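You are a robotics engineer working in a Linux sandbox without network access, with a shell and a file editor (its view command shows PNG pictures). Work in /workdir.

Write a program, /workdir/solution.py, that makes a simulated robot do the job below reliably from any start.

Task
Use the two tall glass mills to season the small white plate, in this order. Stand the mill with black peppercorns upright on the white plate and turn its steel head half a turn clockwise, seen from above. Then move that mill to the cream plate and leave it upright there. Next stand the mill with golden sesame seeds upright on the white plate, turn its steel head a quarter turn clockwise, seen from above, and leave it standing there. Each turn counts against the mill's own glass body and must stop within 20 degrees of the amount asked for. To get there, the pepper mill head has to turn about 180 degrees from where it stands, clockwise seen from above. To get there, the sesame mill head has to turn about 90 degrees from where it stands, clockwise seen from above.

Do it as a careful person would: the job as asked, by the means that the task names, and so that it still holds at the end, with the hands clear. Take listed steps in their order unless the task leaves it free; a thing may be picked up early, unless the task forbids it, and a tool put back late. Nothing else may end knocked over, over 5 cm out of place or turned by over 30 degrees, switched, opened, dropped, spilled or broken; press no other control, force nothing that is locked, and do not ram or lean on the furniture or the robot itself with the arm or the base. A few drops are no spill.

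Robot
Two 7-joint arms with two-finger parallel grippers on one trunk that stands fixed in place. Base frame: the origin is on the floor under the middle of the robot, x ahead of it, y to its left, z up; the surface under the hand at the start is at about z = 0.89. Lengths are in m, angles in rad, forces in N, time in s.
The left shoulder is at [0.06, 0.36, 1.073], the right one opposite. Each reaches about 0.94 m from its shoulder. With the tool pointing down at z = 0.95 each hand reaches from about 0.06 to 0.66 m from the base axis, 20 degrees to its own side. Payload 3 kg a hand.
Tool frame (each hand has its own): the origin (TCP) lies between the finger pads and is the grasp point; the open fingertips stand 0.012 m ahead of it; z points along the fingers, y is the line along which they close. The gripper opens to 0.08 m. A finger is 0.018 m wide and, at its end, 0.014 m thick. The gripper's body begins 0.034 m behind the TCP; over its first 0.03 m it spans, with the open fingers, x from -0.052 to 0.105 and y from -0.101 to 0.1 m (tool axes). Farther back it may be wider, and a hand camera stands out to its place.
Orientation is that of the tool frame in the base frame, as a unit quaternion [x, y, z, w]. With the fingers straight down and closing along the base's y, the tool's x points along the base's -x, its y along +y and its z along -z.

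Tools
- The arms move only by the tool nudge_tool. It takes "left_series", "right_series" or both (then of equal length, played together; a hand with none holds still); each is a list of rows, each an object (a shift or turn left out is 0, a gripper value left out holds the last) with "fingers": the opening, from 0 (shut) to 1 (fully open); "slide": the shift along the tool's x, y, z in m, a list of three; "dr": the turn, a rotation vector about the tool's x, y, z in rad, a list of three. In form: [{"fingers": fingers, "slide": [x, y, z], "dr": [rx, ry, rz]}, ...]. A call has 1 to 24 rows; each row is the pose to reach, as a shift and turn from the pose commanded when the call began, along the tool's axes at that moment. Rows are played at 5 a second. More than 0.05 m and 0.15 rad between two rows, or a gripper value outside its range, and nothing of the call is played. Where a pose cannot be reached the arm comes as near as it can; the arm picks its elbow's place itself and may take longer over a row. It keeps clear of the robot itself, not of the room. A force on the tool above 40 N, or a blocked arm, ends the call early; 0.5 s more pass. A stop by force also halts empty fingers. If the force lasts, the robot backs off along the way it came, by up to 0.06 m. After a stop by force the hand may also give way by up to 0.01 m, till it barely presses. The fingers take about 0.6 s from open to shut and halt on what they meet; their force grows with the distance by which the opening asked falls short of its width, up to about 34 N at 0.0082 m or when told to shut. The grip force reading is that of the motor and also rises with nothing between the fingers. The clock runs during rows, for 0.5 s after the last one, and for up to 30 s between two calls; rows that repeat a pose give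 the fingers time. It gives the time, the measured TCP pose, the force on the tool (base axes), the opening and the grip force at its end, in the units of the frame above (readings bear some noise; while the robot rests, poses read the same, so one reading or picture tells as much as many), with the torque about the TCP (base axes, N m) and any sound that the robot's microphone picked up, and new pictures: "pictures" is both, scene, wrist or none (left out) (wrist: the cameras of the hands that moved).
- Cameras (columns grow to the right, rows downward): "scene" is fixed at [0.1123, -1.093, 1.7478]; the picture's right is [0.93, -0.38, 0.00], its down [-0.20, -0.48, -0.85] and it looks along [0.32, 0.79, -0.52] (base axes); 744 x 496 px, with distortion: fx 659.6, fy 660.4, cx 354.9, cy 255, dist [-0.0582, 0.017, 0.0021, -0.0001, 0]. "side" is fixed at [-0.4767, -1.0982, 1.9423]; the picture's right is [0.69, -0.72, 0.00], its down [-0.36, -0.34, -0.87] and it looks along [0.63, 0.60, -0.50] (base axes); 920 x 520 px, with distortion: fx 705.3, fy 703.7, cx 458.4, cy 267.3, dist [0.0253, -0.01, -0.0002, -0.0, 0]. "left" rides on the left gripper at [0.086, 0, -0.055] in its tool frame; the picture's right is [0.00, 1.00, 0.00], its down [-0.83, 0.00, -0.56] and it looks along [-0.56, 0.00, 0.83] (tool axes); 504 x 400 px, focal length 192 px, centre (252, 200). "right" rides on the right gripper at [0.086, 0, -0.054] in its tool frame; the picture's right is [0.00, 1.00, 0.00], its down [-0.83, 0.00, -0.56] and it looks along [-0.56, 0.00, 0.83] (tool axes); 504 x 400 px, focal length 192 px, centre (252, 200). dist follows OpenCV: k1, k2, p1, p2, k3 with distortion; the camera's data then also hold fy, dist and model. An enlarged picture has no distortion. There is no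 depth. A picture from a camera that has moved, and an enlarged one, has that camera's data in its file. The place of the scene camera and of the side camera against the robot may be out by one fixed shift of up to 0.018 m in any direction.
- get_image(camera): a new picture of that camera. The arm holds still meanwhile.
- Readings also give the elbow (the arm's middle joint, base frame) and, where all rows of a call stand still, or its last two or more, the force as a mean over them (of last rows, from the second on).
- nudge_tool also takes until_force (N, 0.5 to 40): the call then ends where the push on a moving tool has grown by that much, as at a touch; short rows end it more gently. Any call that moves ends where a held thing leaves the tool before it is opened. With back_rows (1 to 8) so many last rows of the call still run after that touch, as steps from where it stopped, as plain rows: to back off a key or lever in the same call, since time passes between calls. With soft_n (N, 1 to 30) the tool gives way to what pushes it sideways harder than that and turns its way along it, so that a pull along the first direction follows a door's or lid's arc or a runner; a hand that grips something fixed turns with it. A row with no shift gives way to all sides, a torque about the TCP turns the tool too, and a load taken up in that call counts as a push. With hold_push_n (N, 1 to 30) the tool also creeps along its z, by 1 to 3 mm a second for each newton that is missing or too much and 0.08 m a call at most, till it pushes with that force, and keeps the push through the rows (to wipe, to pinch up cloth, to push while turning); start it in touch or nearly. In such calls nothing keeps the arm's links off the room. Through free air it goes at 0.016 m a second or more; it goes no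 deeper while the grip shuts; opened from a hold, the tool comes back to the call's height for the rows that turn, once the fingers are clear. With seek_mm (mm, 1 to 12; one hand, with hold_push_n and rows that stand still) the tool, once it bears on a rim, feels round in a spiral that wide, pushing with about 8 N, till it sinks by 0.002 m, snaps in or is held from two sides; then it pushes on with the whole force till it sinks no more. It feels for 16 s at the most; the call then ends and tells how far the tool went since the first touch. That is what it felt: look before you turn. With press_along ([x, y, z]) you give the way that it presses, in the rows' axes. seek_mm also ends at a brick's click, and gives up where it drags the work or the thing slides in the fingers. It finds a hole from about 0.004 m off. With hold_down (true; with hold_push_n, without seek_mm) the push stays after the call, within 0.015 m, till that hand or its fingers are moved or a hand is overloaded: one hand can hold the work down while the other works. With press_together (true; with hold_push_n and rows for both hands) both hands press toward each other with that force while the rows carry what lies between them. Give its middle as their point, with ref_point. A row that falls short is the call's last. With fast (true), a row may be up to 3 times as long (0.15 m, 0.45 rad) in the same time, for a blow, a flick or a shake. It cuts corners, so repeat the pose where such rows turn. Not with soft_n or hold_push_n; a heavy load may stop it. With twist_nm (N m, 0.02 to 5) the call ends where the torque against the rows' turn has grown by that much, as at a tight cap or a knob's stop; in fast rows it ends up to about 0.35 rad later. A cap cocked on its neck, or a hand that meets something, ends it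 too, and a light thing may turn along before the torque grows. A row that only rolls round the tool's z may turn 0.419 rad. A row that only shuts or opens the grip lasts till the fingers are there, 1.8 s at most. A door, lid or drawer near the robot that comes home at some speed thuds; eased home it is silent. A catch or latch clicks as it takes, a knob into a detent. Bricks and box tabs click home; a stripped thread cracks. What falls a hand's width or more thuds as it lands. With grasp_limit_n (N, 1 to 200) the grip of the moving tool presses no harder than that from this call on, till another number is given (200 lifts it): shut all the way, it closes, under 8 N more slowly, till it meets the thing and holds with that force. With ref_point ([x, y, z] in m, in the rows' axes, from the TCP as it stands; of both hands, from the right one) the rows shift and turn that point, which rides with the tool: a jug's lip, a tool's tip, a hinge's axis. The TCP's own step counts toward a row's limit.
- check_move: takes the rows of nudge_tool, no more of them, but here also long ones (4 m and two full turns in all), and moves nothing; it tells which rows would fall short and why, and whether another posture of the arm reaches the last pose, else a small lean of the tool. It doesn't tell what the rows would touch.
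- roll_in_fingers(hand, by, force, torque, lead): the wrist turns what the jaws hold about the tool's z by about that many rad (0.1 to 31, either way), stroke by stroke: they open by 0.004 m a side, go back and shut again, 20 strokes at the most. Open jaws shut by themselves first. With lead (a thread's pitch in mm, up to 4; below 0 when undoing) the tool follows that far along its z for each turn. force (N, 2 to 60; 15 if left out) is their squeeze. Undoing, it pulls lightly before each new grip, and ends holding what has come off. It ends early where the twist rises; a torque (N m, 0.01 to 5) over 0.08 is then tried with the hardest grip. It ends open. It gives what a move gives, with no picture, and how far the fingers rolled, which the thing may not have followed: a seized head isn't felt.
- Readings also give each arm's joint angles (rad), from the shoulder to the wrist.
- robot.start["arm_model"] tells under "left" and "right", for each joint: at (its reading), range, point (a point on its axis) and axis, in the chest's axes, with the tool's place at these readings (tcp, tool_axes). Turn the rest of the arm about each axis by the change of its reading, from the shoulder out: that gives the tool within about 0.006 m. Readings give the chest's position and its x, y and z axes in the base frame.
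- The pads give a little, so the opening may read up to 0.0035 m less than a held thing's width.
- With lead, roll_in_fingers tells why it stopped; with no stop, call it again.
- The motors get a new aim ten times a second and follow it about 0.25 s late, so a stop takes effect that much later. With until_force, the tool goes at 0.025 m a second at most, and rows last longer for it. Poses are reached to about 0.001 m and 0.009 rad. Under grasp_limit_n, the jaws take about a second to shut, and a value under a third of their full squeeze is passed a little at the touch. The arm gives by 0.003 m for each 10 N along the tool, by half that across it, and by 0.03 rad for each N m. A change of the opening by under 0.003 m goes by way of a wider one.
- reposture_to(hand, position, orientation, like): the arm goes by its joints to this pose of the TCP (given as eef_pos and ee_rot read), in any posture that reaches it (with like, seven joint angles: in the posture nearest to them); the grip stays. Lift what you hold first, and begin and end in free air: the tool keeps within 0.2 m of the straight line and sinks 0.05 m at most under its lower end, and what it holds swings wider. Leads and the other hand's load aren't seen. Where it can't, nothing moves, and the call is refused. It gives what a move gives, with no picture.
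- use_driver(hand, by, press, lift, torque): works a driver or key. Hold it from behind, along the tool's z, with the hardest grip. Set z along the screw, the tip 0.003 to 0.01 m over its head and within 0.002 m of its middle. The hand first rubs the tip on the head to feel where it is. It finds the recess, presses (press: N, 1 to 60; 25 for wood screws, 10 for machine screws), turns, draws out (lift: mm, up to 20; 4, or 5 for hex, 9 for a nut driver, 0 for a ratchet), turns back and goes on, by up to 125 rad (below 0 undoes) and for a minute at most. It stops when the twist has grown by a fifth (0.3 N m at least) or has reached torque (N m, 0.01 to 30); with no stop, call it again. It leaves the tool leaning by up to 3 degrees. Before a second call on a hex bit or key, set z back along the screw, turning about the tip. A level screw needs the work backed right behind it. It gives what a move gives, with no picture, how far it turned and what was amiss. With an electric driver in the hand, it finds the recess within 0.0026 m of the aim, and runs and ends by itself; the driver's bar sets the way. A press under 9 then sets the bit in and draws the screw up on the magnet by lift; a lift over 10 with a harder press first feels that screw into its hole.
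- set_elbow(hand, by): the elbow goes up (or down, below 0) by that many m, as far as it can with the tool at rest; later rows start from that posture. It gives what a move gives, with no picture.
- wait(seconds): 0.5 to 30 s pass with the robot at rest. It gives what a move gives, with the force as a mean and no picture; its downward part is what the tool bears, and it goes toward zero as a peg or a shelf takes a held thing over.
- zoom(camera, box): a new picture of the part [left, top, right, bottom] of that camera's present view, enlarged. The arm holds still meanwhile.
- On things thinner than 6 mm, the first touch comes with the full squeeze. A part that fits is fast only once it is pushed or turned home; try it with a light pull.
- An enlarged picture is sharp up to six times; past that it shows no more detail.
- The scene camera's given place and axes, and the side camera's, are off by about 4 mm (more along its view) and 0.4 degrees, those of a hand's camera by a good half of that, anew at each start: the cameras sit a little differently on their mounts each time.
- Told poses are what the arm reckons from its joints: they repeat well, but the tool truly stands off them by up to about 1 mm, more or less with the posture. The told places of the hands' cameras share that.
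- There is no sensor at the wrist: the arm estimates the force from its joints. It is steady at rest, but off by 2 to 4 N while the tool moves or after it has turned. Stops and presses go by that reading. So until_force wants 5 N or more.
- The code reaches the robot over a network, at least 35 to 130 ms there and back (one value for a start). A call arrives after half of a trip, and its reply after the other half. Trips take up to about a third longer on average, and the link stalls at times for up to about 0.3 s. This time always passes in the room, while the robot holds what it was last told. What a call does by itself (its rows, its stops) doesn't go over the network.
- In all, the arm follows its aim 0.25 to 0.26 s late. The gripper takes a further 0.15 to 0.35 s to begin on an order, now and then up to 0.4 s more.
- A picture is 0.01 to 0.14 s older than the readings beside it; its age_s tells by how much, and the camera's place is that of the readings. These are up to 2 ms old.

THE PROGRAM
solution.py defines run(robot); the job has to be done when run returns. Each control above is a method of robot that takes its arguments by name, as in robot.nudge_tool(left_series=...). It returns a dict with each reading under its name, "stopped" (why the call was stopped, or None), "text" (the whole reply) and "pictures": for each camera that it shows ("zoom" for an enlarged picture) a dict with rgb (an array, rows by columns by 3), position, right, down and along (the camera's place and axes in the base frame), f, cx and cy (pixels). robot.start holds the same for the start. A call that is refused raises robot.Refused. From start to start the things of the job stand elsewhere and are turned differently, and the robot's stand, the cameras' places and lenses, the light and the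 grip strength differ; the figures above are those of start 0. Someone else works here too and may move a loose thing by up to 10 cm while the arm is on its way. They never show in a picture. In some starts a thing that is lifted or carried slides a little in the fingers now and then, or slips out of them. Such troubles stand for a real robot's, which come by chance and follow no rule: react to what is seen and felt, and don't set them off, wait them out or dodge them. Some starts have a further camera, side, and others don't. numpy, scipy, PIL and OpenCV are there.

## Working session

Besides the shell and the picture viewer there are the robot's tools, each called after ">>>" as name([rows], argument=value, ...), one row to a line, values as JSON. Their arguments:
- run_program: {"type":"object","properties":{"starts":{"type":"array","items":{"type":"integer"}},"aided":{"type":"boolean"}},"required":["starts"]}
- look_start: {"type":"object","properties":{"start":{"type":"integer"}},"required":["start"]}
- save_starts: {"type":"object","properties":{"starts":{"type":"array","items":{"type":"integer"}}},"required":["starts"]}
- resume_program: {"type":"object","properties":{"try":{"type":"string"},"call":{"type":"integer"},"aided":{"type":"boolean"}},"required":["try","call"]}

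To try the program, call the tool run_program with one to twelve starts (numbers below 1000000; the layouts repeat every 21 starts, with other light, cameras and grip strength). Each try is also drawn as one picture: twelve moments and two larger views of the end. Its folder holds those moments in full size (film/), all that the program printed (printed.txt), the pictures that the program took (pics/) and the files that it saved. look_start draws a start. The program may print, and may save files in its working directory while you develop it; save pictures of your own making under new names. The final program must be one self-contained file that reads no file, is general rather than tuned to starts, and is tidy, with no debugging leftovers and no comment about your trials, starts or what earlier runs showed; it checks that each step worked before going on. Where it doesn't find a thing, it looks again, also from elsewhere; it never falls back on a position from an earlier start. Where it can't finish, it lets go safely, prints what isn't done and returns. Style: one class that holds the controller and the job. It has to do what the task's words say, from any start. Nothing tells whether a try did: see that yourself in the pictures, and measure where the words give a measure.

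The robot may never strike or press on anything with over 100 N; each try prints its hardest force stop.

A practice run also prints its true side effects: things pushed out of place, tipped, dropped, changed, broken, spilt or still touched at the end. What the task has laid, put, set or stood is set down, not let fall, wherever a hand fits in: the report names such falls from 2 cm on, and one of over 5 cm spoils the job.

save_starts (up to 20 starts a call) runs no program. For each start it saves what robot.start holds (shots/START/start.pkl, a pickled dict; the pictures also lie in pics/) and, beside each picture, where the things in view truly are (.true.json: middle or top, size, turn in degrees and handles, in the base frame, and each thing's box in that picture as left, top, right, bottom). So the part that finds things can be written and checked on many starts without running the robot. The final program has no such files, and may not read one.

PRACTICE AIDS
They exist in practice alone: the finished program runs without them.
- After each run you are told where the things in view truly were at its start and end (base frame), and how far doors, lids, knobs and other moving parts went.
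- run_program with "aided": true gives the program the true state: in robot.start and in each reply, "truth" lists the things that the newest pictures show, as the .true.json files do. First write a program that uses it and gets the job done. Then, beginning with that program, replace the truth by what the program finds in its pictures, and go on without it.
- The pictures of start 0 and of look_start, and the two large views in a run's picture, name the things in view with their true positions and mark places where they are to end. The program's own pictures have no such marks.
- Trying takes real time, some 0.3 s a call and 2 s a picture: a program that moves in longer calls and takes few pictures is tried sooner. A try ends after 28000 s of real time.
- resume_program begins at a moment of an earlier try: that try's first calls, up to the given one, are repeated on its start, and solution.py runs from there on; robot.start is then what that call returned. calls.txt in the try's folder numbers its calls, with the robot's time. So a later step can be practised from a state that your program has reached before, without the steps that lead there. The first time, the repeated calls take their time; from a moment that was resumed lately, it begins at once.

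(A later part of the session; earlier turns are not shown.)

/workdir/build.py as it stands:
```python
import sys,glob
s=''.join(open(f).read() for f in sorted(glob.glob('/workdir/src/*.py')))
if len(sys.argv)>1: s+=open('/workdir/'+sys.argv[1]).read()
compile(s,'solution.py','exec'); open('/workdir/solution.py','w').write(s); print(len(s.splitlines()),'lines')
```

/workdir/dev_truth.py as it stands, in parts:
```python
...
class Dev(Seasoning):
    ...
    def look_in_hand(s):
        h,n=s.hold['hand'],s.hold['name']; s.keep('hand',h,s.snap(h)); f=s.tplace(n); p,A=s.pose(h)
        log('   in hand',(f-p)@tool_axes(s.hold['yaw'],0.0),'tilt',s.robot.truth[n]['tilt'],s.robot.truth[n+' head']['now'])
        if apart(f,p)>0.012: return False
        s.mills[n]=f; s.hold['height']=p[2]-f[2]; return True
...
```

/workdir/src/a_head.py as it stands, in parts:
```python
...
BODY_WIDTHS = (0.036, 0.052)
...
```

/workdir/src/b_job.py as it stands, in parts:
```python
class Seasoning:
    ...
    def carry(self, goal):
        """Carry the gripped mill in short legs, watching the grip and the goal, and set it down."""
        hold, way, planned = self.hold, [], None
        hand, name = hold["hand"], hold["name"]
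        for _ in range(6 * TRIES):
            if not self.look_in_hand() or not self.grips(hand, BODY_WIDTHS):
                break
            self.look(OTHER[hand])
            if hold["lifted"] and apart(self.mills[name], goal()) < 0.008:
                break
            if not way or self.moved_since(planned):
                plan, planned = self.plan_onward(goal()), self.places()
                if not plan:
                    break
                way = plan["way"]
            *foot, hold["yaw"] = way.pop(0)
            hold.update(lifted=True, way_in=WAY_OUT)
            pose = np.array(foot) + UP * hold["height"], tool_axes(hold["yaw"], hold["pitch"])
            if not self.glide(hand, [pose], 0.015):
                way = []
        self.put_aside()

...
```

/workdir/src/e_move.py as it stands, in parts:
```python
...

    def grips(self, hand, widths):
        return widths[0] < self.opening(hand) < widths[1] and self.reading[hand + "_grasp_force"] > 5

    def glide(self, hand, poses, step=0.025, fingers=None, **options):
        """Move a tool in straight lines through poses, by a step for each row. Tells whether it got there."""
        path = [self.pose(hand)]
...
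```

View /workdir/runs/009_start7/film.png

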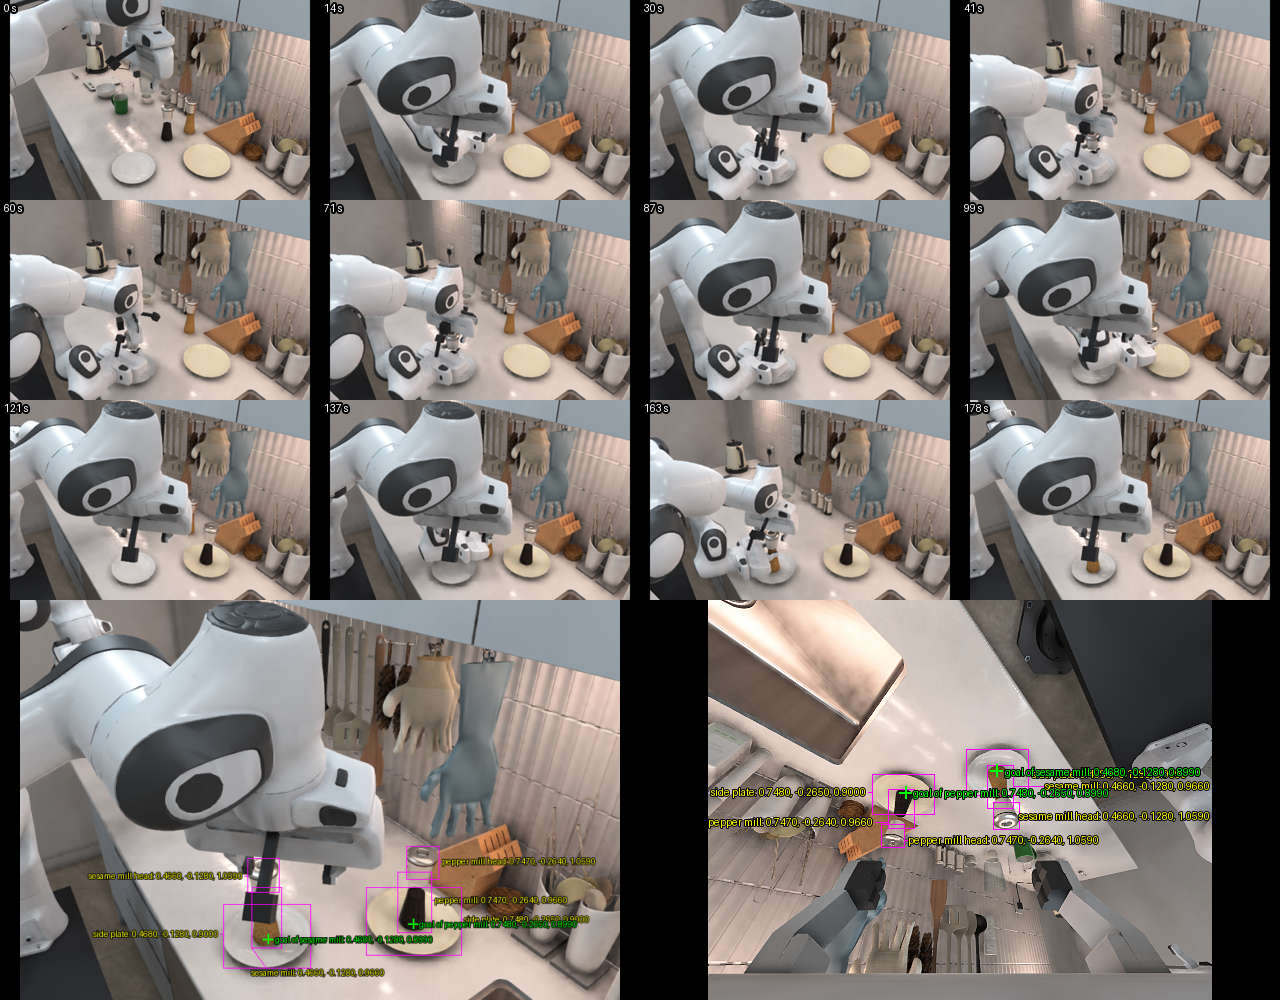

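```bash
cd /workdir && cut -c1-170 runs/009_start7/log.txt | head -100; grep -c . runs/009_start7/log.txt; grep -n "MOVED\|stopped\|REFUSED" runs/009_start7/log.txt | cut -c1-200
```

```text
  1 nudg l 2.2 [0.3504, 0.4092, 1.3101] F [3.2, -0.2, 0.8] w 0.08 0.1   
  2 nudg r 4.4 [0.3497, -0.4094, 1.31] F [1.8, 0.5, 0.3] w 0.08 0.1   
sink [ 0.795 -0.46 ]
> bring ['pepper', 'white']
> move_mill ['pepper']
> withdraw []
< plan_fetch {'grasp': {'hand': 'left', 'yaw': 0.38, 'pitch': 0.0, 'height': 0.11, 'opening': 0.08, 'way_in': 0.1, 'clear': 1.0, 'cost': 0.0}, 'way': 5, 'clear': 1.0, 'me
> reach ['pepper']
< plan_route 2 0.0s
  9 repo l 8.2 [0.4856, 0.3635, 1.2687] F [2.4, 0.8, -1.0] w 0.08 0.0 dq 0.016  
  10 repo l 9.8 [0.6099, 0.1878, 1.1988] F [1.5, 2.7, -3.5] w 0.08 0.0 dq 0.021  
  11 repo l 11.5 [0.6119, -0.0753, 1.0397] F [2.2, 3.7, -3.9] w 0.08 0.1 dq 0.031  
  13 nudg l 12.5 [0.6123, -0.0751, 1.0006] F [4.1, 3.6, -3.3] w 0.08 0.0   
  15 nudg l 13.8 [0.658, -0.0566, 0.9998] F [3.2, 3.2, -4.4] w 0.08 0.0   
  17 nudg l 15.5 [0.7053, -0.0377, 0.9997] F [1.1, 4.5, -4.2] w 0.08 0.0   
< reach True 0.1s
   in hand [-0.1097  0.0002 -0.0004] tilt 0 0.0
  19 nudg l 17.6 [0.7054, -0.0376, 1.0001] F [1.7, 3.4, -4.0] w 0.0422 20.5   
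> carry []
   in hand [-0.1101  0.0002 -0.0005] tilt 0 0.0
< plan_onward {'grasp': {'hand': 'left', 'yaw': 0.38, 'pitch': 0.0, 'height': 0.11, 'opening': 0.08, 'way_in': 0.1, 'clear': 1.0, 'cost': 0.0, 'name': 'pepper', 'lifted':
  22 nudg l 19.3 [0.7049, -0.0373, 1.0286] F [2.9, 4.5, -6.8] w 0.0422 21.5   
   in hand [-0.1106  0.0003 -0.0011] tilt 1 0.0
  25 nudg l 21.9 [0.5866, -0.0836, 1.0305] F [3.5, 4.2, -6.0] w 0.0422 20.6   
   in hand [-0.1105  0.0001 -0.0007] tilt 1 0.0
  28 nudg l 24.4 [0.469, -0.1291, 1.0298] F [3.8, 2.9, -6.4] w 0.0422 20.7   
   in hand [-0.1108 -0.0005 -0.0009] tilt 1 0.0
> put_aside []
  31 nudg l 25.8 [0.4689, -0.1287, 1.0126] F [1.9, 2.9, -5.9] w 0.0422 21.0   
  32 nudg l 27.7 [0.4682, -0.1296, 1.0067] F [0.1, -1.2, 0.3] w 0.0422 20.6  stopped in row 5 (left hand): the force on the tool changed by as much as was asked; the comm
  33 nudg l 29.4 [0.4683, -0.1296, 1.0067] F [0.0, -0.3, 0.2] w 0.08 0.1   
< move_mill True 2.2s
> grind ['pepper']
> bring ['pepper', 'white']
> hold_for_turning ['pepper']
   in hand [-0.1107  0.0008 -0.0017] tilt 0 0.0
  37 nudg l 31.8 [0.4686, -0.1294, 1.0067] F [1.0, -0.4, -0.3] w 0.042 21.0   
   in hand [-0.1107 -0.     -0.0017] tilt 0 0.0
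< hold_for_turning {'hand': 'right', 'span': 0.785, 'clear': 1.0, 'merit': 0.761} 0.2s
< plan_route 2 0.0s
  39 repo r 33.7 [0.4163, -0.3311, 1.2723] F [2.0, -0.9, -0.5] w 0.08 0.2 dq 0.003  
  40 repo r 35.5 [0.4582, -0.2346, 1.2194] F [2.5, 2.4, -0.7] w 0.08 0.1 dq 0.005  
  41 repo r 37.3 [0.4674, -0.1309, 1.1518] F [3.2, 0.1, 1.1] w 0.08 0.0 dq 0.005  
> turn_head ['pepper']
  42 nudg r 39.5 [0.4663, -0.1308, 1.0721] F [2.9, 1.9, 1.6] w 0.08 0.1   
  43 nudg r 41.4 [0.4657, -0.1299, 1.0724] F [2.3, 2.3, 0.8] w 0.0578 20.7   
  44 nudg r 43.6 [0.4667, -0.1291, 1.0726] F [-0.7, 2.9, 2.8] w 0.0578 20.9   
  45 nudg r 45.8 [0.4663, -0.1289, 1.0725] F [3.5, 1.0, 0.3] w 0.0798 0.0   
  46 nudg r 48.0 [0.4685, -0.1312, 1.0715] F [2.1, 2.1, 0.0] w 0.0798 0.1   
  47 nudg r 49.9 [0.4674, -0.1301, 1.0719] F [1.9, 4.4, 1.9] w 0.0586 20.7   
  48 nudg r 52.0 [0.4677, -0.1306, 1.072] F [1.8, 4.8, 2.6] w 0.0586 20.9   
  49 nudg r 53.4 [0.4685, -0.1314, 1.071] F [2.6, 1.4, -0.1] w 0.0796 0.2   
  50 nudg r 55.6 [0.4661, -0.1301, 1.0722] F [4.0, 1.6, 0.7] w 0.0796 0.1   
  51 nudg r 57.5 [0.4662, -0.1301, 1.0724] F [2.7, 0.8, 0.4] w 0.0588 20.9   
  52 nudg r 59.6 [0.4671, -0.1297, 1.0724] F [0.5, 3.7, 0.6] w 0.0588 21.2   
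  53 nudg r 61.0 [0.4675, -0.1298, 1.0722] F [3.0, 0.0, -0.7] w 0.0798 0.1   
  54 nudg r 63.2 [0.4671, -0.1302, 1.072] F [1.2, 0.4, -0.3] w 0.0798 0.0   
  55 nudg r 65.1 [0.467, -0.1299, 1.0721] F [2.0, 1.5, -0.5] w 0.0578 21.3   
  56 nudg r 67.2 [0.4669, -0.1295, 1.0721] F [0.8, 2.0, 0.5] w 0.0578 21.0   
  57 nudg r 68.6 [0.4669, -0.1295, 1.0721] F [1.2, 1.1, -0.1] w 0.0798 0.0   
  58 nudg r 70.8 [0.4669, -0.1302, 1.0713] F [2.9, 0.5, 0.7] w 0.0798 0.2   
  59 nudg r 72.2 [0.4669, -0.1312, 1.1521] F [2.8, 0.9, 0.1] w 0.0798 0.0   
< plan_route 2 0.0s
  60 repo r 74.0 [0.4569, -0.2352, 1.22] F [3.0, 1.8, -0.7] w 0.0798 0.1 dq 0.004  
  61 repo r 75.8 [0.4157, -0.3305, 1.2728] F [2.4, 1.8, -0.1] w 0.0798 0.0 dq 0.005  
  62 repo r 77.6 [0.3496, -0.4097, 1.3089] F [1.5, 0.7, 0.2] w 0.0798 0.1 dq 0.009  
  63 nudg l 79.0 [0.4686, -0.1294, 1.0065] F [1.3, 0.6, -0.4] w 0.08 0.0   
> bring ['pepper', 'cream']
> move_mill ['pepper']
< plan_onward {'grasp': {'hand': 'left', 'yaw': 0.38, 'pitch': 0.0, 'height': 0.111, 'opening': 0.08, 'way_in': 0.07, 'clear': 1.0, 'cost': 0.0, 'name': 'pepper', 'lifted
   in hand [-0.1105 -0.     -0.0017] tilt 0 -179.3
  66 nudg l 81.5 [0.4686, -0.1293, 1.0064] F [1.1, -0.1, -0.8] w 0.042 20.7   
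> carry []
   in hand [-0.1104  0.0001 -0.0017] tilt 0 -179.3
< plan_onward {'grasp': {'hand': 'left', 'yaw': 0.38, 'pitch': 0.0, 'height': 0.11, 'opening': 0.08, 'way_in': 0.07, 'clear': 1.0, 'cost': 0.0, 'name': 'pepper', 'lifted'
  69 nudg l 82.8 [0.4673, -0.1294, 1.029] F [1.7, 1.4, -3.6] w 0.0428 0.1   
   in hand [-0.115  -0.0003 -0.0024] tilt 0 -179.3
> put_aside []
  71 nudg l 83.9 [0.4668, -0.1297, 1.0173] F [1.7, 0.6, -3.1] w 0.042 19.7   
  72 nudg l 85.9 [0.4672, -0.13, 1.0109] F [-0.8, -0.1, 0.9] w 0.042 20.9  stopped in row 6 (left hand): the force on the tool changed by as much as was asked; the comman
  73 nudg l 87.3 [0.4672, -0.13, 1.011] F [-0.9, 0.0, 1.3] w 0.08 0.1   
< move_mill True 0.4s
> move_mill ['pepper']
< plan_onward {'grasp': {'hand': 'left', 'yaw': 0.38, 'pitch': 0.0, 'height': 0.115, 'opening': 0.08, 'way_in': 0.07, 'clear': 1.0, 'cost': 0.0, 'name': 'pepper', 'lifted
   in hand [-0.115   0.0001 -0.0024] tilt 0 -179.3
  76 nudg l 89.9 [0.4673, -0.1301, 1.0109] F [-0.2, -0.2, 1.5] w 0.042 20.9   
> carry []
   in hand [-0.1149 -0.     -0.0025] tilt 0 -179.3
< plan_onward {'grasp': {'hand': 'left', 'yaw': 0.38, 'pitch': 0.0, 'height': 0.115, 'opening': 0.08, 'way_in': 0.07, 'clear': 1.0, 'cost': 0.0, 'name': 'pepper', 'lifted
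  79 nudg l 91.3 [0.465, -0.1307, 1.0338] F [0.4, -0.5, -3.6] w 0.042 20.9   
   in hand [-0.1148 -0.0005 -0.002 ] tilt 0 -179.3
  82 nudg l 92.6 [0.4367, -0.1425, 1.0335] F [-0.5, -0.4, -2.2] w 0.0418 20.6   
   in hand [-0.1155 -0.0002 -0.0018] tilt 0 -179.3
  85 nudg l 94.6 [0.5137, -0.1737, 1.0347] F [-0.8, -0.7, -2.0] w 0.0418 20.7   
   in hand [-0.1157 -0.0001 -0.0017] tilt 0 -179.3
  88 nudg l 96.7 [0.592, -0.2041, 1.0355] F [-0.7, 0.0, -1.5] w 0.0418 21.5   
   in hand [-0.1155 -0.0011 -0.001 ] tilt 0 -179.3
  91 nudg l 98.6 [0.6693, -0.2345, 1.0334] F [-0.7, -0.5, -1.3] w 0.042 20.9   
   in hand [-0.1154 -0.0002 -0.0023] tilt 0 -179.3
  94 nudg l 100.6 [0.7484, -0.2647, 1.0352] F [0.0, -1.0, -1.9] w 0.0418 21.1   
175
30:  32 nudg l 27.7 [0.4682, -0.1296, 1.0067] F [0.1, -1.2, 0.3] w 0.0422 20.6  stopped in row 5 (left hand): the force on the tool changed by as much as was asked; the commanded pose now lies on the 
80:  72 nudg l 85.9 [0.4672, -0.13, 1.0109] F [-0.8, -0.1, 0.9] w 0.042 20.9  stopped in row 6 (left hand): the force on the tool changed by as much as was asked; the commanded pose now lies on the ro
146:  140 nudg l 145.2 [0.4678, -0.1278, 0.9999] F [0.6, -1.2, -0.4] w 0.0424 20.4  stopped in row 5 (left hand): the force on the tool changed by as much as was asked; the commanded pose now lies on 
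```

```bash
cd /workdir && python - <<'E'
s=open('src/b_job.py').read()
s=s.replace("            if not self.look_in_hand() or not self.grips(hand, BODY_WIDTHS):\n","            if not self.look_in_hand() or not self.grips(hand, BODY_WIDTHS):\n")
open('src/b_job.py','w').write(s)
s=open('src/e_move.py').read()
s=s.replace('''    def grips(self, hand, widths):
        return''','''    def grips(self, hand, widths):
        """Whether the fingers press on something of such a width; a slack grip gets a moment to take."""
        if self.reading[hand + "_grasp_force"] < 5:
            self.reading = self.robot.wait(seconds=0.5)
        return''')
open('src/e_move.py','w').write(s)
E
python build.py dev_truth.py
```

```text
966 lines
```

>>> run_program(starts=[43,46,47,50,52,57,60,61], aided=true)

```text
start 43: the program ran to its end; ended at 172 s after 159 calls; force stops 0; side effects: none; picture: runs/010_start43/film.png
truly, at the start (base frame, m): pepper mill middle [0.793, 0.069, 0.959], turned 42.0 degrees; side plate middle [0.38, 0.16, 0.9], turned 110.0 degrees; pepper mill head middle [0.793, 0.069, 1.053], turned to 0.0 degrees (shut 0.0, open 360.0); side plate middle [0.611, -0.284, 0.9], turned -22.0 degrees; sesame mill middle [0.917, 0.009, 0.959], turned 152.0 degrees; sesame mill head middle [0.917, 0.009, 1.053], turned to 0.0 degrees (shut 0.0, open 360.0); cotton glove middle [0.735, -0.134, 1.342], its own corners [[0.681, -0.084, 1.339], [0.697, -0.115, 1.267], [0.772, -0.176, 1.265], [0.761, -0.147, 1.436]], 22% lying open; palm scrubber middle [0.736, -0.032, 1.36], turned -150.0 degrees; rubber glove middle [0.74, -0.25, 1.285], its own corners [[0.672, -0.211, 1.217], [0.675, -0.23, 1.226], [0.799, -0.284, 1.149], [0.775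, -0.258, 1.449]], 15% lying open; cotton glove middle [0.767, -0.13, 1.342], its own corners [[0.73, -0.088, 1.265], [0.741, -0.117, 1.436], [0.821, -0.18, 1.339], [0.805, -0.149, 1.267]], 23% lying open; palm scrubber middle [0.754, -0.063, 1.352], turned -150.0 degrees; cotton glove loop middle [0.744, -0.132, 1.447], turned -91.0 degrees; rubber glove middle [0.762, -0.237, 1.285], its own corners [[0.696, -0.194, 1.217], [0.727, -0.229, 1.448], [0.826, -0.262, 1.149], [0.805, -0.244, 1.234]], 16% lying open; rubber glove loop middle [0.744, -0.243, 1.46], turned -91.0 degrees; wooden spatula middle [0.745, 0.005, 1.285], turned -38.0 degrees; ladle middle [0.743, 0.186, 1.326], turned -38.0 degrees
truly, at the end (base frame, m): pepper mill middle [0.613, -0.283, 0.966], turned 23.0 degrees; side plate middle [0.38, 0.16, 0.9], turned 110.0 degrees; pepper mill head middle [0.613, -0.283, 1.059], turned to -179.7 degrees (shut 0.0, open 360.0); side plate middle [0.611, -0.284, 0.9], turned -22.0 degrees; sesame mill middle [0.38, 0.159, 0.966], turned 174.0 degrees; sesame mill head middle [0.38, 0.159, 1.059], turned to -90.5 degrees (shut 0.0, open 360.0); rubber glove middle [0.74, -0.25, 1.285], its own corners [[0.672, -0.211, 1.217], [0.675, -0.23, 1.226], [0.799, -0.284, 1.149], [0.775, -0.258, 1.449]], 15% lying open; rubber glove middle [0.762, -0.237, 1.285], its own corners [[0.696, -0.194, 1.217], [0.727, -0.229, 1.448], [0.826, -0.262, 1.149], [0.805, -0.244, 1.234]], 16% lying open; mug middle [0.58, 0.37, 0.937], turned 110.0 degrees
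truly, parts that move: pepper mill head turns from 0 (shut) to 360 (open) degrees: 0 at the start, -179.7 to 0 on the way, -179.7 at the end; sesame mill head turns from 0 (shut) to 360 (open) degrees: 0 at the start, -90.5 to 0 on the way, -90.5 at the end; filter tap lever turns from 0 (shut) to 35 (open) degrees: -0 at the start, -0 to -0 on the way, -0 at the end; small tongs arm turns from 0 (shut) to 3 (open) degrees: -0 at the start, -0 to -0 on the way, -0 at the end; long tongs arm turns from 0 (shut) to 4 (open) degrees: -0 at the start, -0 to -0 on the way, -0 at the end
Done: turned the pepper mill by 180 and the sesame mill by 90 degrees.
calls 159 shots 70

start 46: the program ran to its end; ended at 161 s after 155 calls; force stops 0; side effects: none; picture: runs/010_start46/film.png
truly, at the start (base frame, m): pepper mill middle [0.784, 0.108, 0.959], turned -154.0 degrees; side plate middle [0.528, 0.078, 0.9], turned -69.0 degrees; pepper mill head middle [0.784, 0.108, 1.053], turned to 0.0 degrees (shut 0.0, open 360.0); side plate middle [0.627, -0.229, 0.9], turned 145.0 degrees; sesame mill middle [0.89, 0.044, 0.959], turned -90.0 degrees; sesame mill head middle [0.89, 0.044, 1.053], turned to -0.0 degrees (shut 0.0, open 360.0); rubber glove loop middle [0.744, -0.193, 1.46], turned -91.0 degrees; serving spoon middle [0.746, 0.199, 1.323], turned -38.0 degrees; narrow turner middle [0.744, 0.151, 1.327], turned -38.0 degrees; ladle middle [0.743, 0.236, 1.326], turned -38.0 degrees; cotton glove middle [0.735, -0.084, 1.342], its own corners [[0.681, -0.034, 1.339], [0.697, -0.065, 1.267], [0.772, -0.126, 1.265], [0.761, -0.097, 1.436]], 22% lying open; wide turner middle [0.746, 0.106, 1.32], turned -38.0 degrees; rubber glove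 loop middle [0.758, -0.193, 1.46], turned -91.0 degrees; cotton glove loop middle [0.744, -0.082, 1.447], turned -91.0 degrees; rubber glove middle [0.74, -0.199, 1.285], its own corners [[0.672, -0.161, 1.217], [0.675, -0.18, 1.226], [0.799, -0.234, 1.149], [0.775, -0.207, 1.449]], 15% lying open; palm scrubber middle [0.736, 0.018, 1.36], turned -150.0 degrees
truly, at the end (base frame, m): pepper mill middle [0.628, -0.229, 0.966], turned -159.0 degrees; side plate middle [0.528, 0.078, 0.9], turned -69.0 degrees; pepper mill head middle [0.628, -0.229, 1.059], turned to -180.3 degrees (shut 0.0, open 360.0); side plate middle [0.627, -0.229, 0.9], turned 144.0 degrees; sesame mill middle [0.528, 0.078, 0.966], turned -90.0 degrees; sesame mill head middle [0.528, 0.078, 1.059], turned to -90.3 degrees (shut 0.0, open 360.0); ladle middle [0.743, 0.236, 1.326], turned -38.0 degrees; rubber glove middle [0.74, -0.199, 1.285], its own corners [[0.672, -0.161, 1.217], [0.675, -0.18, 1.226], [0.799, -0.234, 1.149], [0.775, -0.207, 1.449]], 15% lying open; mug middle [0.58, 0.42, 0.937], turned 110.0 degrees; serving spoon middle [0.746, 0.199, 1.323], turned -38.0 degrees
truly, parts that move: pepper mill head turns from 0 (shut) to 360 (open) degrees: 0 at the start, -180.3 to 0 on the way, -180.3 at the end; sesame mill head turns from 0 (shut) to 360 (open) degrees: -0 at the start, -90.3 to -0 on the way, -90.3 at the end; filter tap lever turns from 0 (shut) to 35 (open) degrees: -0 at the start, -0 to -0 on the way, -0 at the end; small tongs arm turns from 0 (shut) to 3 (open) degrees: -0 at the start, -0 to -0 on the way, -0 at the end; hand soap pump slides from 0 (shut) to 16 (open) mm: -0 at the start, -0 to -0 on the way, -0 at the end; long tongs arm turns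 from 0 (shut) to 4 (open) degrees: -0 at the start, -0 to -0 on the way, -0 at the end; tap spout turns from 0 (shut) to 60 (open) degrees: 0 at the start, 0 to 0 on the way, 0 at the end
Done: turned the pepper mill by 181 and the sesame mill by 90 degrees.
calls 155 shots 66

start 47: the program ran to its end; ended at 165 s after 149 calls; force stops 0; side effects: none; picture: runs/010_start47/film.png
truly, at the start (base frame, m): pepper mill middle [0.756, -0.021, 0.959], turned 73.0 degrees; side plate middle [0.531, 0.125, 0.9], turned -169.0 degrees; pepper mill head middle [0.756, -0.021, 1.053], turned to 0.0 degrees (shut 0.0, open 360.0); side plate middle [0.615, -0.206, 0.9], turned -13.0 degrees; sesame mill middle [0.89, -0.057, 0.959], turned -90.0 degrees; sesame mill head middle [0.89, -0.057, 1.053], turned to -0.0 degrees (shut 0.0, open 360.0); cotton glove middle [0.735, -0.184, 1.342], its own corners [[0.681, -0.134, 1.339], [0.697, -0.165, 1.267], [0.772, -0.226, 1.265], [0.761, -0.197, 1.436]], 22% lying open; rubber glove middle [0.74, -0.3, 1.285], its own corners [[0.672, -0.261, 1.217], [0.675, -0.28, 1.226], [0.799, -0.334, 1.149], [0.775, -0.308, 1.449]], 15% lying open; cotton glove loop middle [0.744, -0.182, 1.447], turned -91.0 degrees; cotton glove middle [0.767, -0.18, 1.342], its own corners [[0.73, -0.138, 1.265], [0.741, -0.167, 1.436], [0.821, -0.23, 1.339], [0.805, -0.199, 1.267]], 23% lying open; palm scrubber middle [0.736, -0.082, 1.36], turned -150.0 degrees; palm scrubber middle [0.754, -0.113, 1.352], turned -150.0 degrees; rubber glove middle [0.762, -0.287, 1.285], its own corners [[0.696, -0.244, 1.217], [0.727, -0.279, 1.448], [0.826, -0.312, 1.149], [0.805, -0.294, 1.234]], 16% lying open; ladle middle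 [0.743, 0.136, 1.326], turned -38.0 degrees; serving spoon middle [0.746, 0.099, 1.323], turned -38.0 degrees; wooden spatula middle [0.745, -0.045, 1.285], turned -38.0 degrees
truly, at the end (base frame, m): pepper mill middle [0.615, -0.206, 0.966], turned 69.0 degrees; side plate middle [0.531, 0.125, 0.9], turned -169.0 degrees; pepper mill head middle [0.615, -0.206, 1.059], turned to -179.9 degrees (shut 0.0, open 360.0); side plate middle [0.615, -0.206, 0.9], turned -13.0 degrees; sesame mill middle [0.531, 0.125, 0.966], turned -80.0 degrees; sesame mill head middle [0.531, 0.125, 1.059], turned to -89.9 degrees (shut 0.0, open 360.0); rubber glove middle [0.74, -0.3, 1.285], its own corners [[0.672, -0.261, 1.217], [0.675, -0.28, 1.226], [0.799, -0.334, 1.149], [0.775, -0.308, 1.449]], 15% lying open; rubber glove middle [0.762, -0.287, 1.285], its own corners [[0.696, -0.244, 1.217], [0.727, -0.279, 1.448], [0.826, -0.312, 1.149], [0.805, -0.294, 1.234]], 16% lying open; cotton glove middle [0.735, -0.184, 1.342], its own corners [[0.681, -0.134, 1.339], [0.697, -0.165, 1.267], [0.772, -0.226, 1.265], [0.761, -0.197, 1.436]], 22% lying open
truly, parts that move: pepper mill head turns from 0 (shut) to 360 (open) degrees: 0 at the start, -179.9 to 0 on the way, -179.9 at the end; sesame mill head turns from 0 (shut) to 360 (open) degrees: -0 at the start, -89.9 to 0.2 on the way, -89.9 at the end; room light switch turns from -5 (shut) to 5 (open) degrees: 5 at the start, 5 to 5 on the way, 5 at the end
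Done: turned the pepper mill by 180 and the sesame mill by 90 degrees.
calls 149 shots 63

start 50: the program ran to its end; ended at 274 s after 240 calls; force stops 7, the hardest at 47 N; side effects: none; picture: runs/010_start50/film.png
truly, at the start (base frame, m): pepper mill middle [0.843, -0.048, 0.959], turned -177.0 degrees; side plate middle [0.424, 0.088, 0.9], turned -30.0 degrees; pepper mill head middle [0.843, -0.048, 1.053], turned to 0.0 degrees (shut 0.0, open 360.0); side plate middle [0.384, -0.176, 0.9], turned 178.0 degrees; sesame mill middle [0.744, -0.084, 0.959], turned 7.0 degrees; sesame mill head middle [0.744, -0.084, 1.053], turned to 0.0 degrees (shut 0.0, open 360.0); rubber glove middle [0.74, -0.3, 1.285], its own corners [[0.672, -0.261, 1.217], [0.675, -0.28, 1.226], [0.799, -0.334, 1.149], [0.775, -0.308, 1.449]], 15% lying open; rubber glove middle [0.762, -0.287, 1.285], its own corners [[0.696, -0.244, 1.217], [0.727, -0.279, 1.448], [0.826, -0.312, 1.149], [0.805, -0.294, 1.234]], 16% lying open; rubber glove loop middle [0.744, -0.293, 1.46], turned -91.0 degrees; cotton glove middle [0.735, -0.184, 1.342], its own corners [[0.681, -0.134, 1.339], [0.697, -0.165, 1.267], [0.772, -0.226, 1.265], [0.761, -0.197, 1.436]], 22% lying open; rubber glove loop middle [0.758, -0.293, 1.46], turned -91.0 degrees; cotton glove middle [0.767, -0.18, 1.342], its own corners [[0.73, -0.138, 1.265], [0.741, -0.167, 1.436], [0.821, -0.23, 1.339], [0.805, -0.199, 1.267]], 23% lying open; cotton glove loop middle [0.744, -0.182, 1.447], turned -91.0 degrees; cotton glove loop middle [0.758, -0.182, 1.447], turned -91.0 degrees; palm scrubber middle [0.754, -0.113, 1.352], turned -150.0 degrees; palm scrubber middle [0.736, -0.082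, 1.36], turned -150.0 degrees
truly, at the end (base frame, m): pepper mill middle [0.385, -0.176, 0.966], turned -162.0 degrees; side plate middle [0.424, 0.088, 0.9], turned -30.0 degrees; pepper mill head middle [0.385, -0.176, 1.059], turned to -179.0 degrees (shut 0.0, open 360.0); side plate middle [0.384, -0.176, 0.9], turned 178.0 degrees; sesame mill middle [0.43, 0.086, 0.966], turned 8.0 degrees; sesame mill head middle [0.43, 0.086, 1.059], turned to 0.0 degrees (shut 0.0, open 360.0); rubber glove middle [0.74, -0.3, 1.285], its own corners [[0.672, -0.261, 1.217], [0.675, -0.28, 1.226], [0.799, -0.334, 1.149], [0.775, -0.308, 1.449]], 15% lying open; rubber glove middle [0.762, -0.287, 1.285], its own corners [[0.696, -0.244, 1.217], [0.727, -0.279, 1.448], [0.826, -0.312, 1.149], [0.805, -0.294, 1.234]], 16% lying open; rubber glove loop middle [0.744, -0.293, 1.46], turned -91.0 degrees; cotton glove middle [0.735, -0.184, 1.342], its own corners [[0.681, -0.134, 1.339], [0.697, -0.165, 1.267], [0.772, -0.226, 1.265], [0.761, -0.197, 1.436]], 22% lying open; rubber glove loop middle [0.758, -0.293, 1.46], turned -91.0 degrees
truly, parts that move: pepper mill head turns from 0 (shut) to 360 (open) degrees: 0 at the start, -179 to 0 on the way, -179 at the end; sesame mill head turns from 0 (shut) to 360 (open) degrees: 0 at the start, 0 to 0 on the way, 0 at the end; filter tap lever turns from 0 (shut) to 35 (open) degrees: -0 at the start, -0 to -0 on the way, -0 at the end; kitchen scale tare button slides from 0 (shut) to 2 (open) mm: -0 at the start, -0 to -0 on the way, -0 at the end; room light switch turns from -5 (shut) to 5 (open) degrees: 5 at the start, 5 to 5 on the way, 5 at the end; downlight switch turns from -5 (shut) to 5 (open) degrees: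 5 at the start, 5 to 5 on the way, 5 at the end; strip light switch turns from -5 (shut) to 5 (open) degrees: 5 at the start, 5 to 5 on the way, 5 at the end
Stopped: the sesame mill's head turned by 0 degrees only
Not done: turn the sesame mill's head a quarter turn; leave both mills standing, with the hands clear
calls 240 shots 101

start 52: the program ran to its end; ended at 195 s after 175 calls; force stops 0; side effects: none; picture: runs/010_start52/film.png
truly, at the start (base frame, m): pepper mill middle [0.89, 0.012, 0.959], turned -90.0 degrees; side plate middle [0.359, -0.046, 0.9], turned -84.0 degrees; pepper mill head middle [0.89, 0.012, 1.053], turned to 0.0 degrees (shut 0.0, open 360.0); side plate middle [0.622, -0.19, 0.9], turned 145.0 degrees; sesame mill middle [0.89, -0.056, 0.959], turned -90.0 degrees; sesame mill head middle [0.89, -0.056, 1.053], turned to -0.0 degrees (shut 0.0, open 360.0); ladle middle [0.743, 0.136, 1.326], turned -38.0 degrees; serving spoon middle [0.746, 0.099, 1.323], turned -38.0 degrees; narrow turner middle [0.744, 0.051, 1.327], turned -38.0 degrees; cotton glove middle [0.735, -0.184, 1.342], its own corners [[0.681, -0.134, 1.339], [0.697, -0.165, 1.267], [0.772, -0.226, 1.265], [0.761, -0.197, 1.436]], 22% lying open; cotton glove loop middle [0.744, -0.182, 1.447], turned -91.0 degrees; wide turner middle [0.746, 0.006, 1.32], turned -38.0 degrees; rubber glove loop middle [0.744, -0.293, 1.46], turned -91.0 degrees; cotton glove loop middle [0.758, -0.182, 1.447], turned -91.0 degrees; palm scrubber middle [0.736, -0.082, 1.36], turned -150.0 degrees; rubber glove middle [0.74, -0.299, 1.285], its own corners [[0.672, -0.261, 1.217], [0.675, -0.28, 1.226], [0.799, -0.334, 1.149], [0.775, -0.307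, 1.449]], 15% lying open
truly, at the end (base frame, m): pepper mill middle [0.621, -0.19, 0.966], turned -92.0 degrees; side plate middle [0.359, -0.046, 0.9], turned -84.0 degrees; pepper mill head middle [0.621, -0.19, 1.059], turned to -180.2 degrees (shut 0.0, open 360.0); side plate middle [0.622, -0.19, 0.9], turned 145.0 degrees; sesame mill middle [0.359, -0.045, 0.966], turned -92.0 degrees; sesame mill head middle [0.359, -0.045, 1.059], turned to -89.2 degrees (shut 0.0, open 360.0); rubber glove middle [0.74, -0.299, 1.285], its own corners [[0.672, -0.261, 1.217], [0.675, -0.28, 1.226], [0.799, -0.334, 1.149], [0.775, -0.307, 1.449]], 15% lying open; rubber glove middle [0.762, -0.286, 1.285], its own corners [[0.696, -0.244, 1.217], [0.727, -0.279, 1.448], [0.826, -0.311, 1.149], [0.805, -0.293, 1.234]], 16% lying open; rubber glove loop middle [0.744, -0.293, 1.46], turned -91.0 degrees; cotton glove middle [0.735, -0.184, 1.342], its own corners [[0.681, -0.134, 1.339], [0.697, -0.165, 1.267], [0.772, -0.226, 1.265], [0.761, -0.197, 1.436]], 22% lying open; rubber glove loop middle [0.758, -0.293, 1.46], turned -91.0 degrees
truly, parts that move: pepper mill head turns from 0 (shut) to 360 (open) degrees: 0 at the start, -180.2 to 0 on the way, -180.2 at the end; sesame mill head turns from 0 (shut) to 360 (open) degrees: -0 at the start, -89.2 to -0 on the way, -89.2 at the end; room light switch turns from -5 (shut) to 5 (open) degrees: 5 at the start, 5 to 5 on the way, 5 at the end; downlight switch turns from -5 (shut) to 5 (open) degrees: 5 at the start, 5 to 5 on the way, 5 at the end
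Done: turned the pepper mill by 180 and the sesame mill by 89 degrees.
calls 175 shots 77

start 57: the program ran to its end; ended at 165 s after 152 calls; force stops 0; side effects: none; picture: runs/010_start57/film.png
truly, at the start (base frame, m): pepper mill middle [0.783, 0.104, 0.959], turned -175.0 degrees; side plate middle [0.549, 0.127, 0.9], turned -31.0 degrees; pepper mill head middle [0.783, 0.104, 1.053], turned to 0.0 degrees (shut 0.0, open 360.0); side plate middle [0.593, -0.234, 0.9], turned 47.0 degrees; sesame mill middle [0.897, 0.063, 0.959], turned 89.0 degrees; sesame mill head middle [0.897, 0.063, 1.053], turned to 0.0 degrees (shut 0.0, open 360.0); ladle middle [0.743, 0.236, 1.326], turned -38.0 degrees; cotton glove middle [0.735, -0.084, 1.342], its own corners [[0.681, -0.034, 1.339], [0.697, -0.065, 1.267], [0.772, -0.126, 1.265], [0.761, -0.097, 1.436]], 22% lying open; serving spoon middle [0.746, 0.199, 1.323], turned -38.0 degrees; rubber glove middle [0.74, -0.199, 1.285], its own corners [[0.672, -0.161, 1.217], [0.675, -0.18, 1.226], [0.799, -0.234, 1.149], [0.775, -0.207, 1.449]], 15% lying open; narrow turner middle [0.744, 0.151, 1.327], turned -38.0 degrees; cotton glove middle [0.767, -0.08, 1.342], its own corners [[0.73, -0.038, 1.265], [0.741, -0.067, 1.436], [0.821, -0.13, 1.339], [0.805, -0.099, 1.267]], 23% lying open; palm scrubber middle [0.736, 0.018, 1.36], turned -150.0 degrees; palm scrubber middle [0.754, -0.013, 1.352], turned -150.0 degrees; rubber glove middle [0.762, -0.186, 1.285], its own corners [[0.696, -0.144, 1.217], [0.727, -0.179, 1.448], [0.826, -0.211, 1.149], [0.805, -0.193, 1.234]], 16% lying open; wide turner middle [0.746, 0.106, 1.32], turned -38.0 degrees
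truly, at the end (base frame, m): pepper mill middle [0.592, -0.234, 0.966], turned 172.0 degrees; side plate middle [0.549, 0.127, 0.9], turned -31.0 degrees; pepper mill head middle [0.592, -0.234, 1.059], turned to -180.2 degrees (shut 0.0, open 360.0); side plate middle [0.593, -0.234, 0.9], turned 47.0 degrees; sesame mill middle [0.549, 0.126, 0.966], turned 102.0 degrees; sesame mill head middle [0.549, 0.126, 1.059], turned to -89.2 degrees (shut 0.0, open 360.0); ladle middle [0.743, 0.236, 1.326], turned -38.0 degrees; rubber glove middle [0.74, -0.199, 1.285], its own corners [[0.672, -0.161, 1.217], [0.675, -0.18, 1.226], [0.799, -0.234, 1.149], [0.775, -0.207, 1.449]], 15% lying open; mug middle [0.58, 0.42, 0.937], turned 110.0 degrees; serving spoon middle [0.746, 0.199, 1.323], turned -38.0 degrees
truly, parts that move: pepper mill head turns from 0 (shut) to 360 (open) degrees: 0 at the start, -180.2 to 0 on the way, -180.2 at the end; sesame mill head turns from 0 (shut) to 360 (open) degrees: 0 at the start, -89.2 to 0 on the way, -89.2 at the end; filter tap lever turns from 0 (shut) to 35 (open) degrees: -0 at the start, -0 to -0 on the way, -0 at the end; small tongs arm turns from 0 (shut) to 3 (open) degrees: -0 at the start, -0 to -0 on the way, -0 at the end; hand soap pump slides from 0 (shut) to 16 (open) mm: -0 at the start, -0 to -0 on the way, -0 at the end; tap spout turns from 0 (shut) to 60 (open) degrees: 0 at the start, 0 to 0 on the way, 0 at the end
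Done: turned the pepper mill by 180 and the sesame mill by 89 degrees.
calls 152 shots 64

start 60: the program ran to its end; ended at 354 s after 302 calls; force stops 0; side effects: none; picture: runs/010_start60/film.png
truly, at the start (base frame, m): pepper mill middle [0.89, 0.012, 0.959], turned -90.0 degrees; side plate middle [0.707, 0.057, 0.9], turned 91.0 degrees; pepper mill head middle [0.89, 0.012, 1.053], turned to 0.0 degrees (shut 0.0, open 360.0); side plate middle [0.436, -0.321, 0.9], turned 90.0 degrees; sesame mill middle [0.89, -0.056, 0.959], turned -90.0 degrees; sesame mill head middle [0.89, -0.056, 1.053], turned to -0.0 degrees (shut 0.0, open 360.0); cotton glove middle [0.735, -0.184, 1.342], its own corners [[0.681, -0.134, 1.339], [0.697, -0.165, 1.267], [0.772, -0.226, 1.265], [0.761, -0.197, 1.436]], 22% lying open; rubber glove middle [0.74, -0.299, 1.285], its own corners [[0.672, -0.261, 1.217], [0.675, -0.28, 1.226], [0.799, -0.334, 1.149], [0.775, -0.307, 1.449]], 15% lying open; rubber glove middle [0.762, -0.286, 1.285], its own corners [[0.696, -0.244, 1.217], [0.727, -0.279, 1.448], [0.826, -0.311, 1.149], [0.805, -0.293, 1.234]], 16% lying open; cotton glove middle [0.767, -0.18, 1.342], its own corners [[0.73, -0.138, 1.265], [0.741, -0.167, 1.436], [0.821, -0.23, 1.339], [0.805, -0.199, 1.267]], 23% lying open; palm scrubber middle [0.754, -0.113, 1.352], turned -150.0 degrees; palm scrubber middle [0.736, -0.082, 1.36], turned -150.0 degrees; wooden spatula middle [0.745, -0.045, 1.285], turned -38.0 degrees; ladle middle [0.743, 0.136, 1.326], turned -38.0 degrees; serving spoon middle [0.746, 0.099, 1.323], turned -38.0 degrees; wide turner middle [0.746, 0.006, 1.32], turned -38.0 degrees
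truly, at the end (base frame, m): pepper mill middle [0.436, -0.32, 0.966], turned -92.0 degrees; side plate middle [0.707, 0.057, 0.9], turned 91.0 degrees; pepper mill head middle [0.436, -0.32, 1.059], turned to -178.9 degrees (shut 0.0, open 360.0); side plate middle [0.436, -0.321, 0.9], turned 90.0 degrees; sesame mill middle [0.707, 0.059, 0.966], turned -90.0 degrees; sesame mill head middle [0.707, 0.059, 1.059], turned to -89.0 degrees (shut 0.0, open 360.0); rubber glove middle [0.739, -0.299, 1.285], its own corners [[0.67, -0.259, 1.218], [0.673, -0.278, 1.227], [0.795, -0.334, 1.148], [0.775, -0.308, 1.449]], 15% lying open; rubber glove middle [0.76, -0.287, 1.285], its own corners [[0.695, -0.242, 1.218], [0.727, -0.278, 1.448], [0.822, -0.314, 1.149], [0.803, -0.295, 1.233]], 16% lying open; cotton glove middle [0.735, -0.184, 1.342], its own corners [[0.681, -0.134, 1.339], [0.697, -0.165, 1.267], [0.772, -0.226, 1.265], [0.761, -0.197, 1.436]], 22% lying open
truly, parts that move: pepper mill head turns from 0 (shut) to 360 (open) degrees: 0 at the start, -178.9 to 2.8 on the way, -178.9 at the end; sesame mill head turns from 0 (shut) to 360 (open) degrees: -0 at the start, -89 to -0 on the way, -89 at the end; room light switch turns from -5 (shut) to 5 (open) degrees: 5 at the start, 5 to 5 on the way, 5 at the end; kitchen scale tare button slides from 0 (shut) to 2 (open) mm: -0 at the start, -0 to -0 on the way, -0 at the end; downlight switch turns from -5 (shut) to 5 (open) degrees: 5 at the start, 5 to 5 on the way, 5 at the end; filter tap lever turns from 0 (shut) to 35 (open) degrees: -0 at the start, -0 to -0 on the way, -0 at the end; small tongs arm turns from 0 (shut) to 3 (open) degrees: -0 at the start, -0 to -0 on the way, -0 at the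 end; long tongs arm turns from 0 (shut) to 4 (open) degrees: -0 at the start, -0 to -0 on the way, -0 at the end
Done: turned the pepper mill by 180 and the sesame mill by 89 degrees.
calls 302 shots 93

start 61: the program ran to its end; ended at 174 s after 149 calls; force stops 0; side effects: none; picture: runs/010_start61/film.png
truly, at the start (base frame, m): pepper mill middle [0.802, 0.034, 0.959], turned -34.0 degrees; side plate middle [0.612, 0.06, 0.9], turned -177.0 degrees; pepper mill head middle [0.802, 0.034, 1.053], turned to 0.0 degrees (shut 0.0, open 360.0); side plate middle [0.414, -0.194, 0.9], turned 47.0 degrees; sesame mill middle [0.769, -0.124, 0.959], turned 94.0 degrees; sesame mill head middle [0.769, -0.124, 1.053], turned to 0.0 degrees (shut 0.0, open 360.0); cotton glove middle [0.735, -0.184, 1.342], its own corners [[0.681, -0.134, 1.339], [0.697, -0.165, 1.267], [0.772, -0.226, 1.265], [0.761, -0.197, 1.436]], 22% lying open; ladle middle [0.743, 0.136, 1.326], turned -38.0 degrees; serving spoon middle [0.746, 0.099, 1.323], turned -38.0 degrees; palm scrubber middle [0.736, -0.082, 1.36], turned -150.0 degrees; rubber glove middle [0.74, -0.299, 1.285], its own corners [[0.672, -0.261, 1.217], [0.675, -0.28, 1.226], [0.799, -0.334, 1.149], [0.775, -0.307, 1.449]], 15% lying open; palm scrubber middle [0.754, -0.113, 1.352], turned -150.0 degrees; cotton glove middle [0.767, -0.18, 1.342], its own corners [[0.73, -0.138, 1.265], [0.741, -0.167, 1.436], [0.821, -0.23, 1.339], [0.805, -0.199, 1.267]], 23% lying open; narrow turner middle [0.744, 0.051, 1.327], turned -38.0 degrees; rubber glove middle [0.762, -0.286, 1.285], its own corners [[0.696, -0.244, 1.217], [0.727, -0.279, 1.448], [0.826, -0.311, 1.149], [0.805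, -0.293, 1.234]], 16% lying open; cotton glove loop middle [0.758, -0.182, 1.447], turned -91.0 degrees
truly, at the end (base frame, m): pepper mill middle [0.414, -0.194, 0.966], turned -71.0 degrees; side plate middle [0.612, 0.06, 0.9], turned -177.0 degrees; pepper mill head middle [0.414, -0.194, 1.059], turned to -179.5 degrees (shut 0.0, open 360.0); side plate middle [0.414, -0.194, 0.9], turned 47.0 degrees; sesame mill middle [0.613, 0.06, 0.966], turned 99.0 degrees; sesame mill head middle [0.613, 0.06, 1.059], turned to -90.5 degrees (shut 0.0, open 360.0); rubber glove middle [0.74, -0.299, 1.285], its own corners [[0.672, -0.261, 1.217], [0.675, -0.28, 1.226], [0.799, -0.334, 1.149], [0.775, -0.307, 1.449]], 15% lying open; rubber glove middle [0.762, -0.286, 1.285], its own corners [[0.696, -0.244, 1.217], [0.727, -0.279, 1.448], [0.826, -0.311, 1.149], [0.805, -0.293, 1.234]], 16% lying open; cotton glove middle [0.735, -0.184, 1.342], its own corners [[0.681, -0.134, 1.339], [0.697, -0.165, 1.267], [0.772, -0.226, 1.265], [0.761, -0.197, 1.436]], 22% lying open; rubber glove loop middle [0.758, -0.293, 1.46], turned -91.0 degrees
truly, parts that move: pepper mill head turns from 0 (shut) to 360 (open) degrees: 0 at the start, -179.5 to 0 on the way, -179.5 at the end; sesame mill head turns from 0 (shut) to 360 (open) degrees: 0 at the start, -90.5 to 0 on the way, -90.5 at the end; kitchen scale tare button slides from 0 (shut) to 2 (open) mm: -0 at the start, -0 to -0 on the way, -0 at the end; downlight switch turns from -5 (shut) to 5 (open) degrees: 5 at the start, 5 to 5 on the way, 5 at the end; room light switch turns from -5 (shut) to 5 (open) degrees: 5 at the start, 5 to 5 on the way, 5 at the end; strip light switch turns from -5 (shut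) to 5 (open) degrees: 5 at the start, 5 to 5 on the way, 5 at the end
Done: turned the pepper mill by 180 and the sesame mill by 90 degrees.
calls 149 shots 55
```

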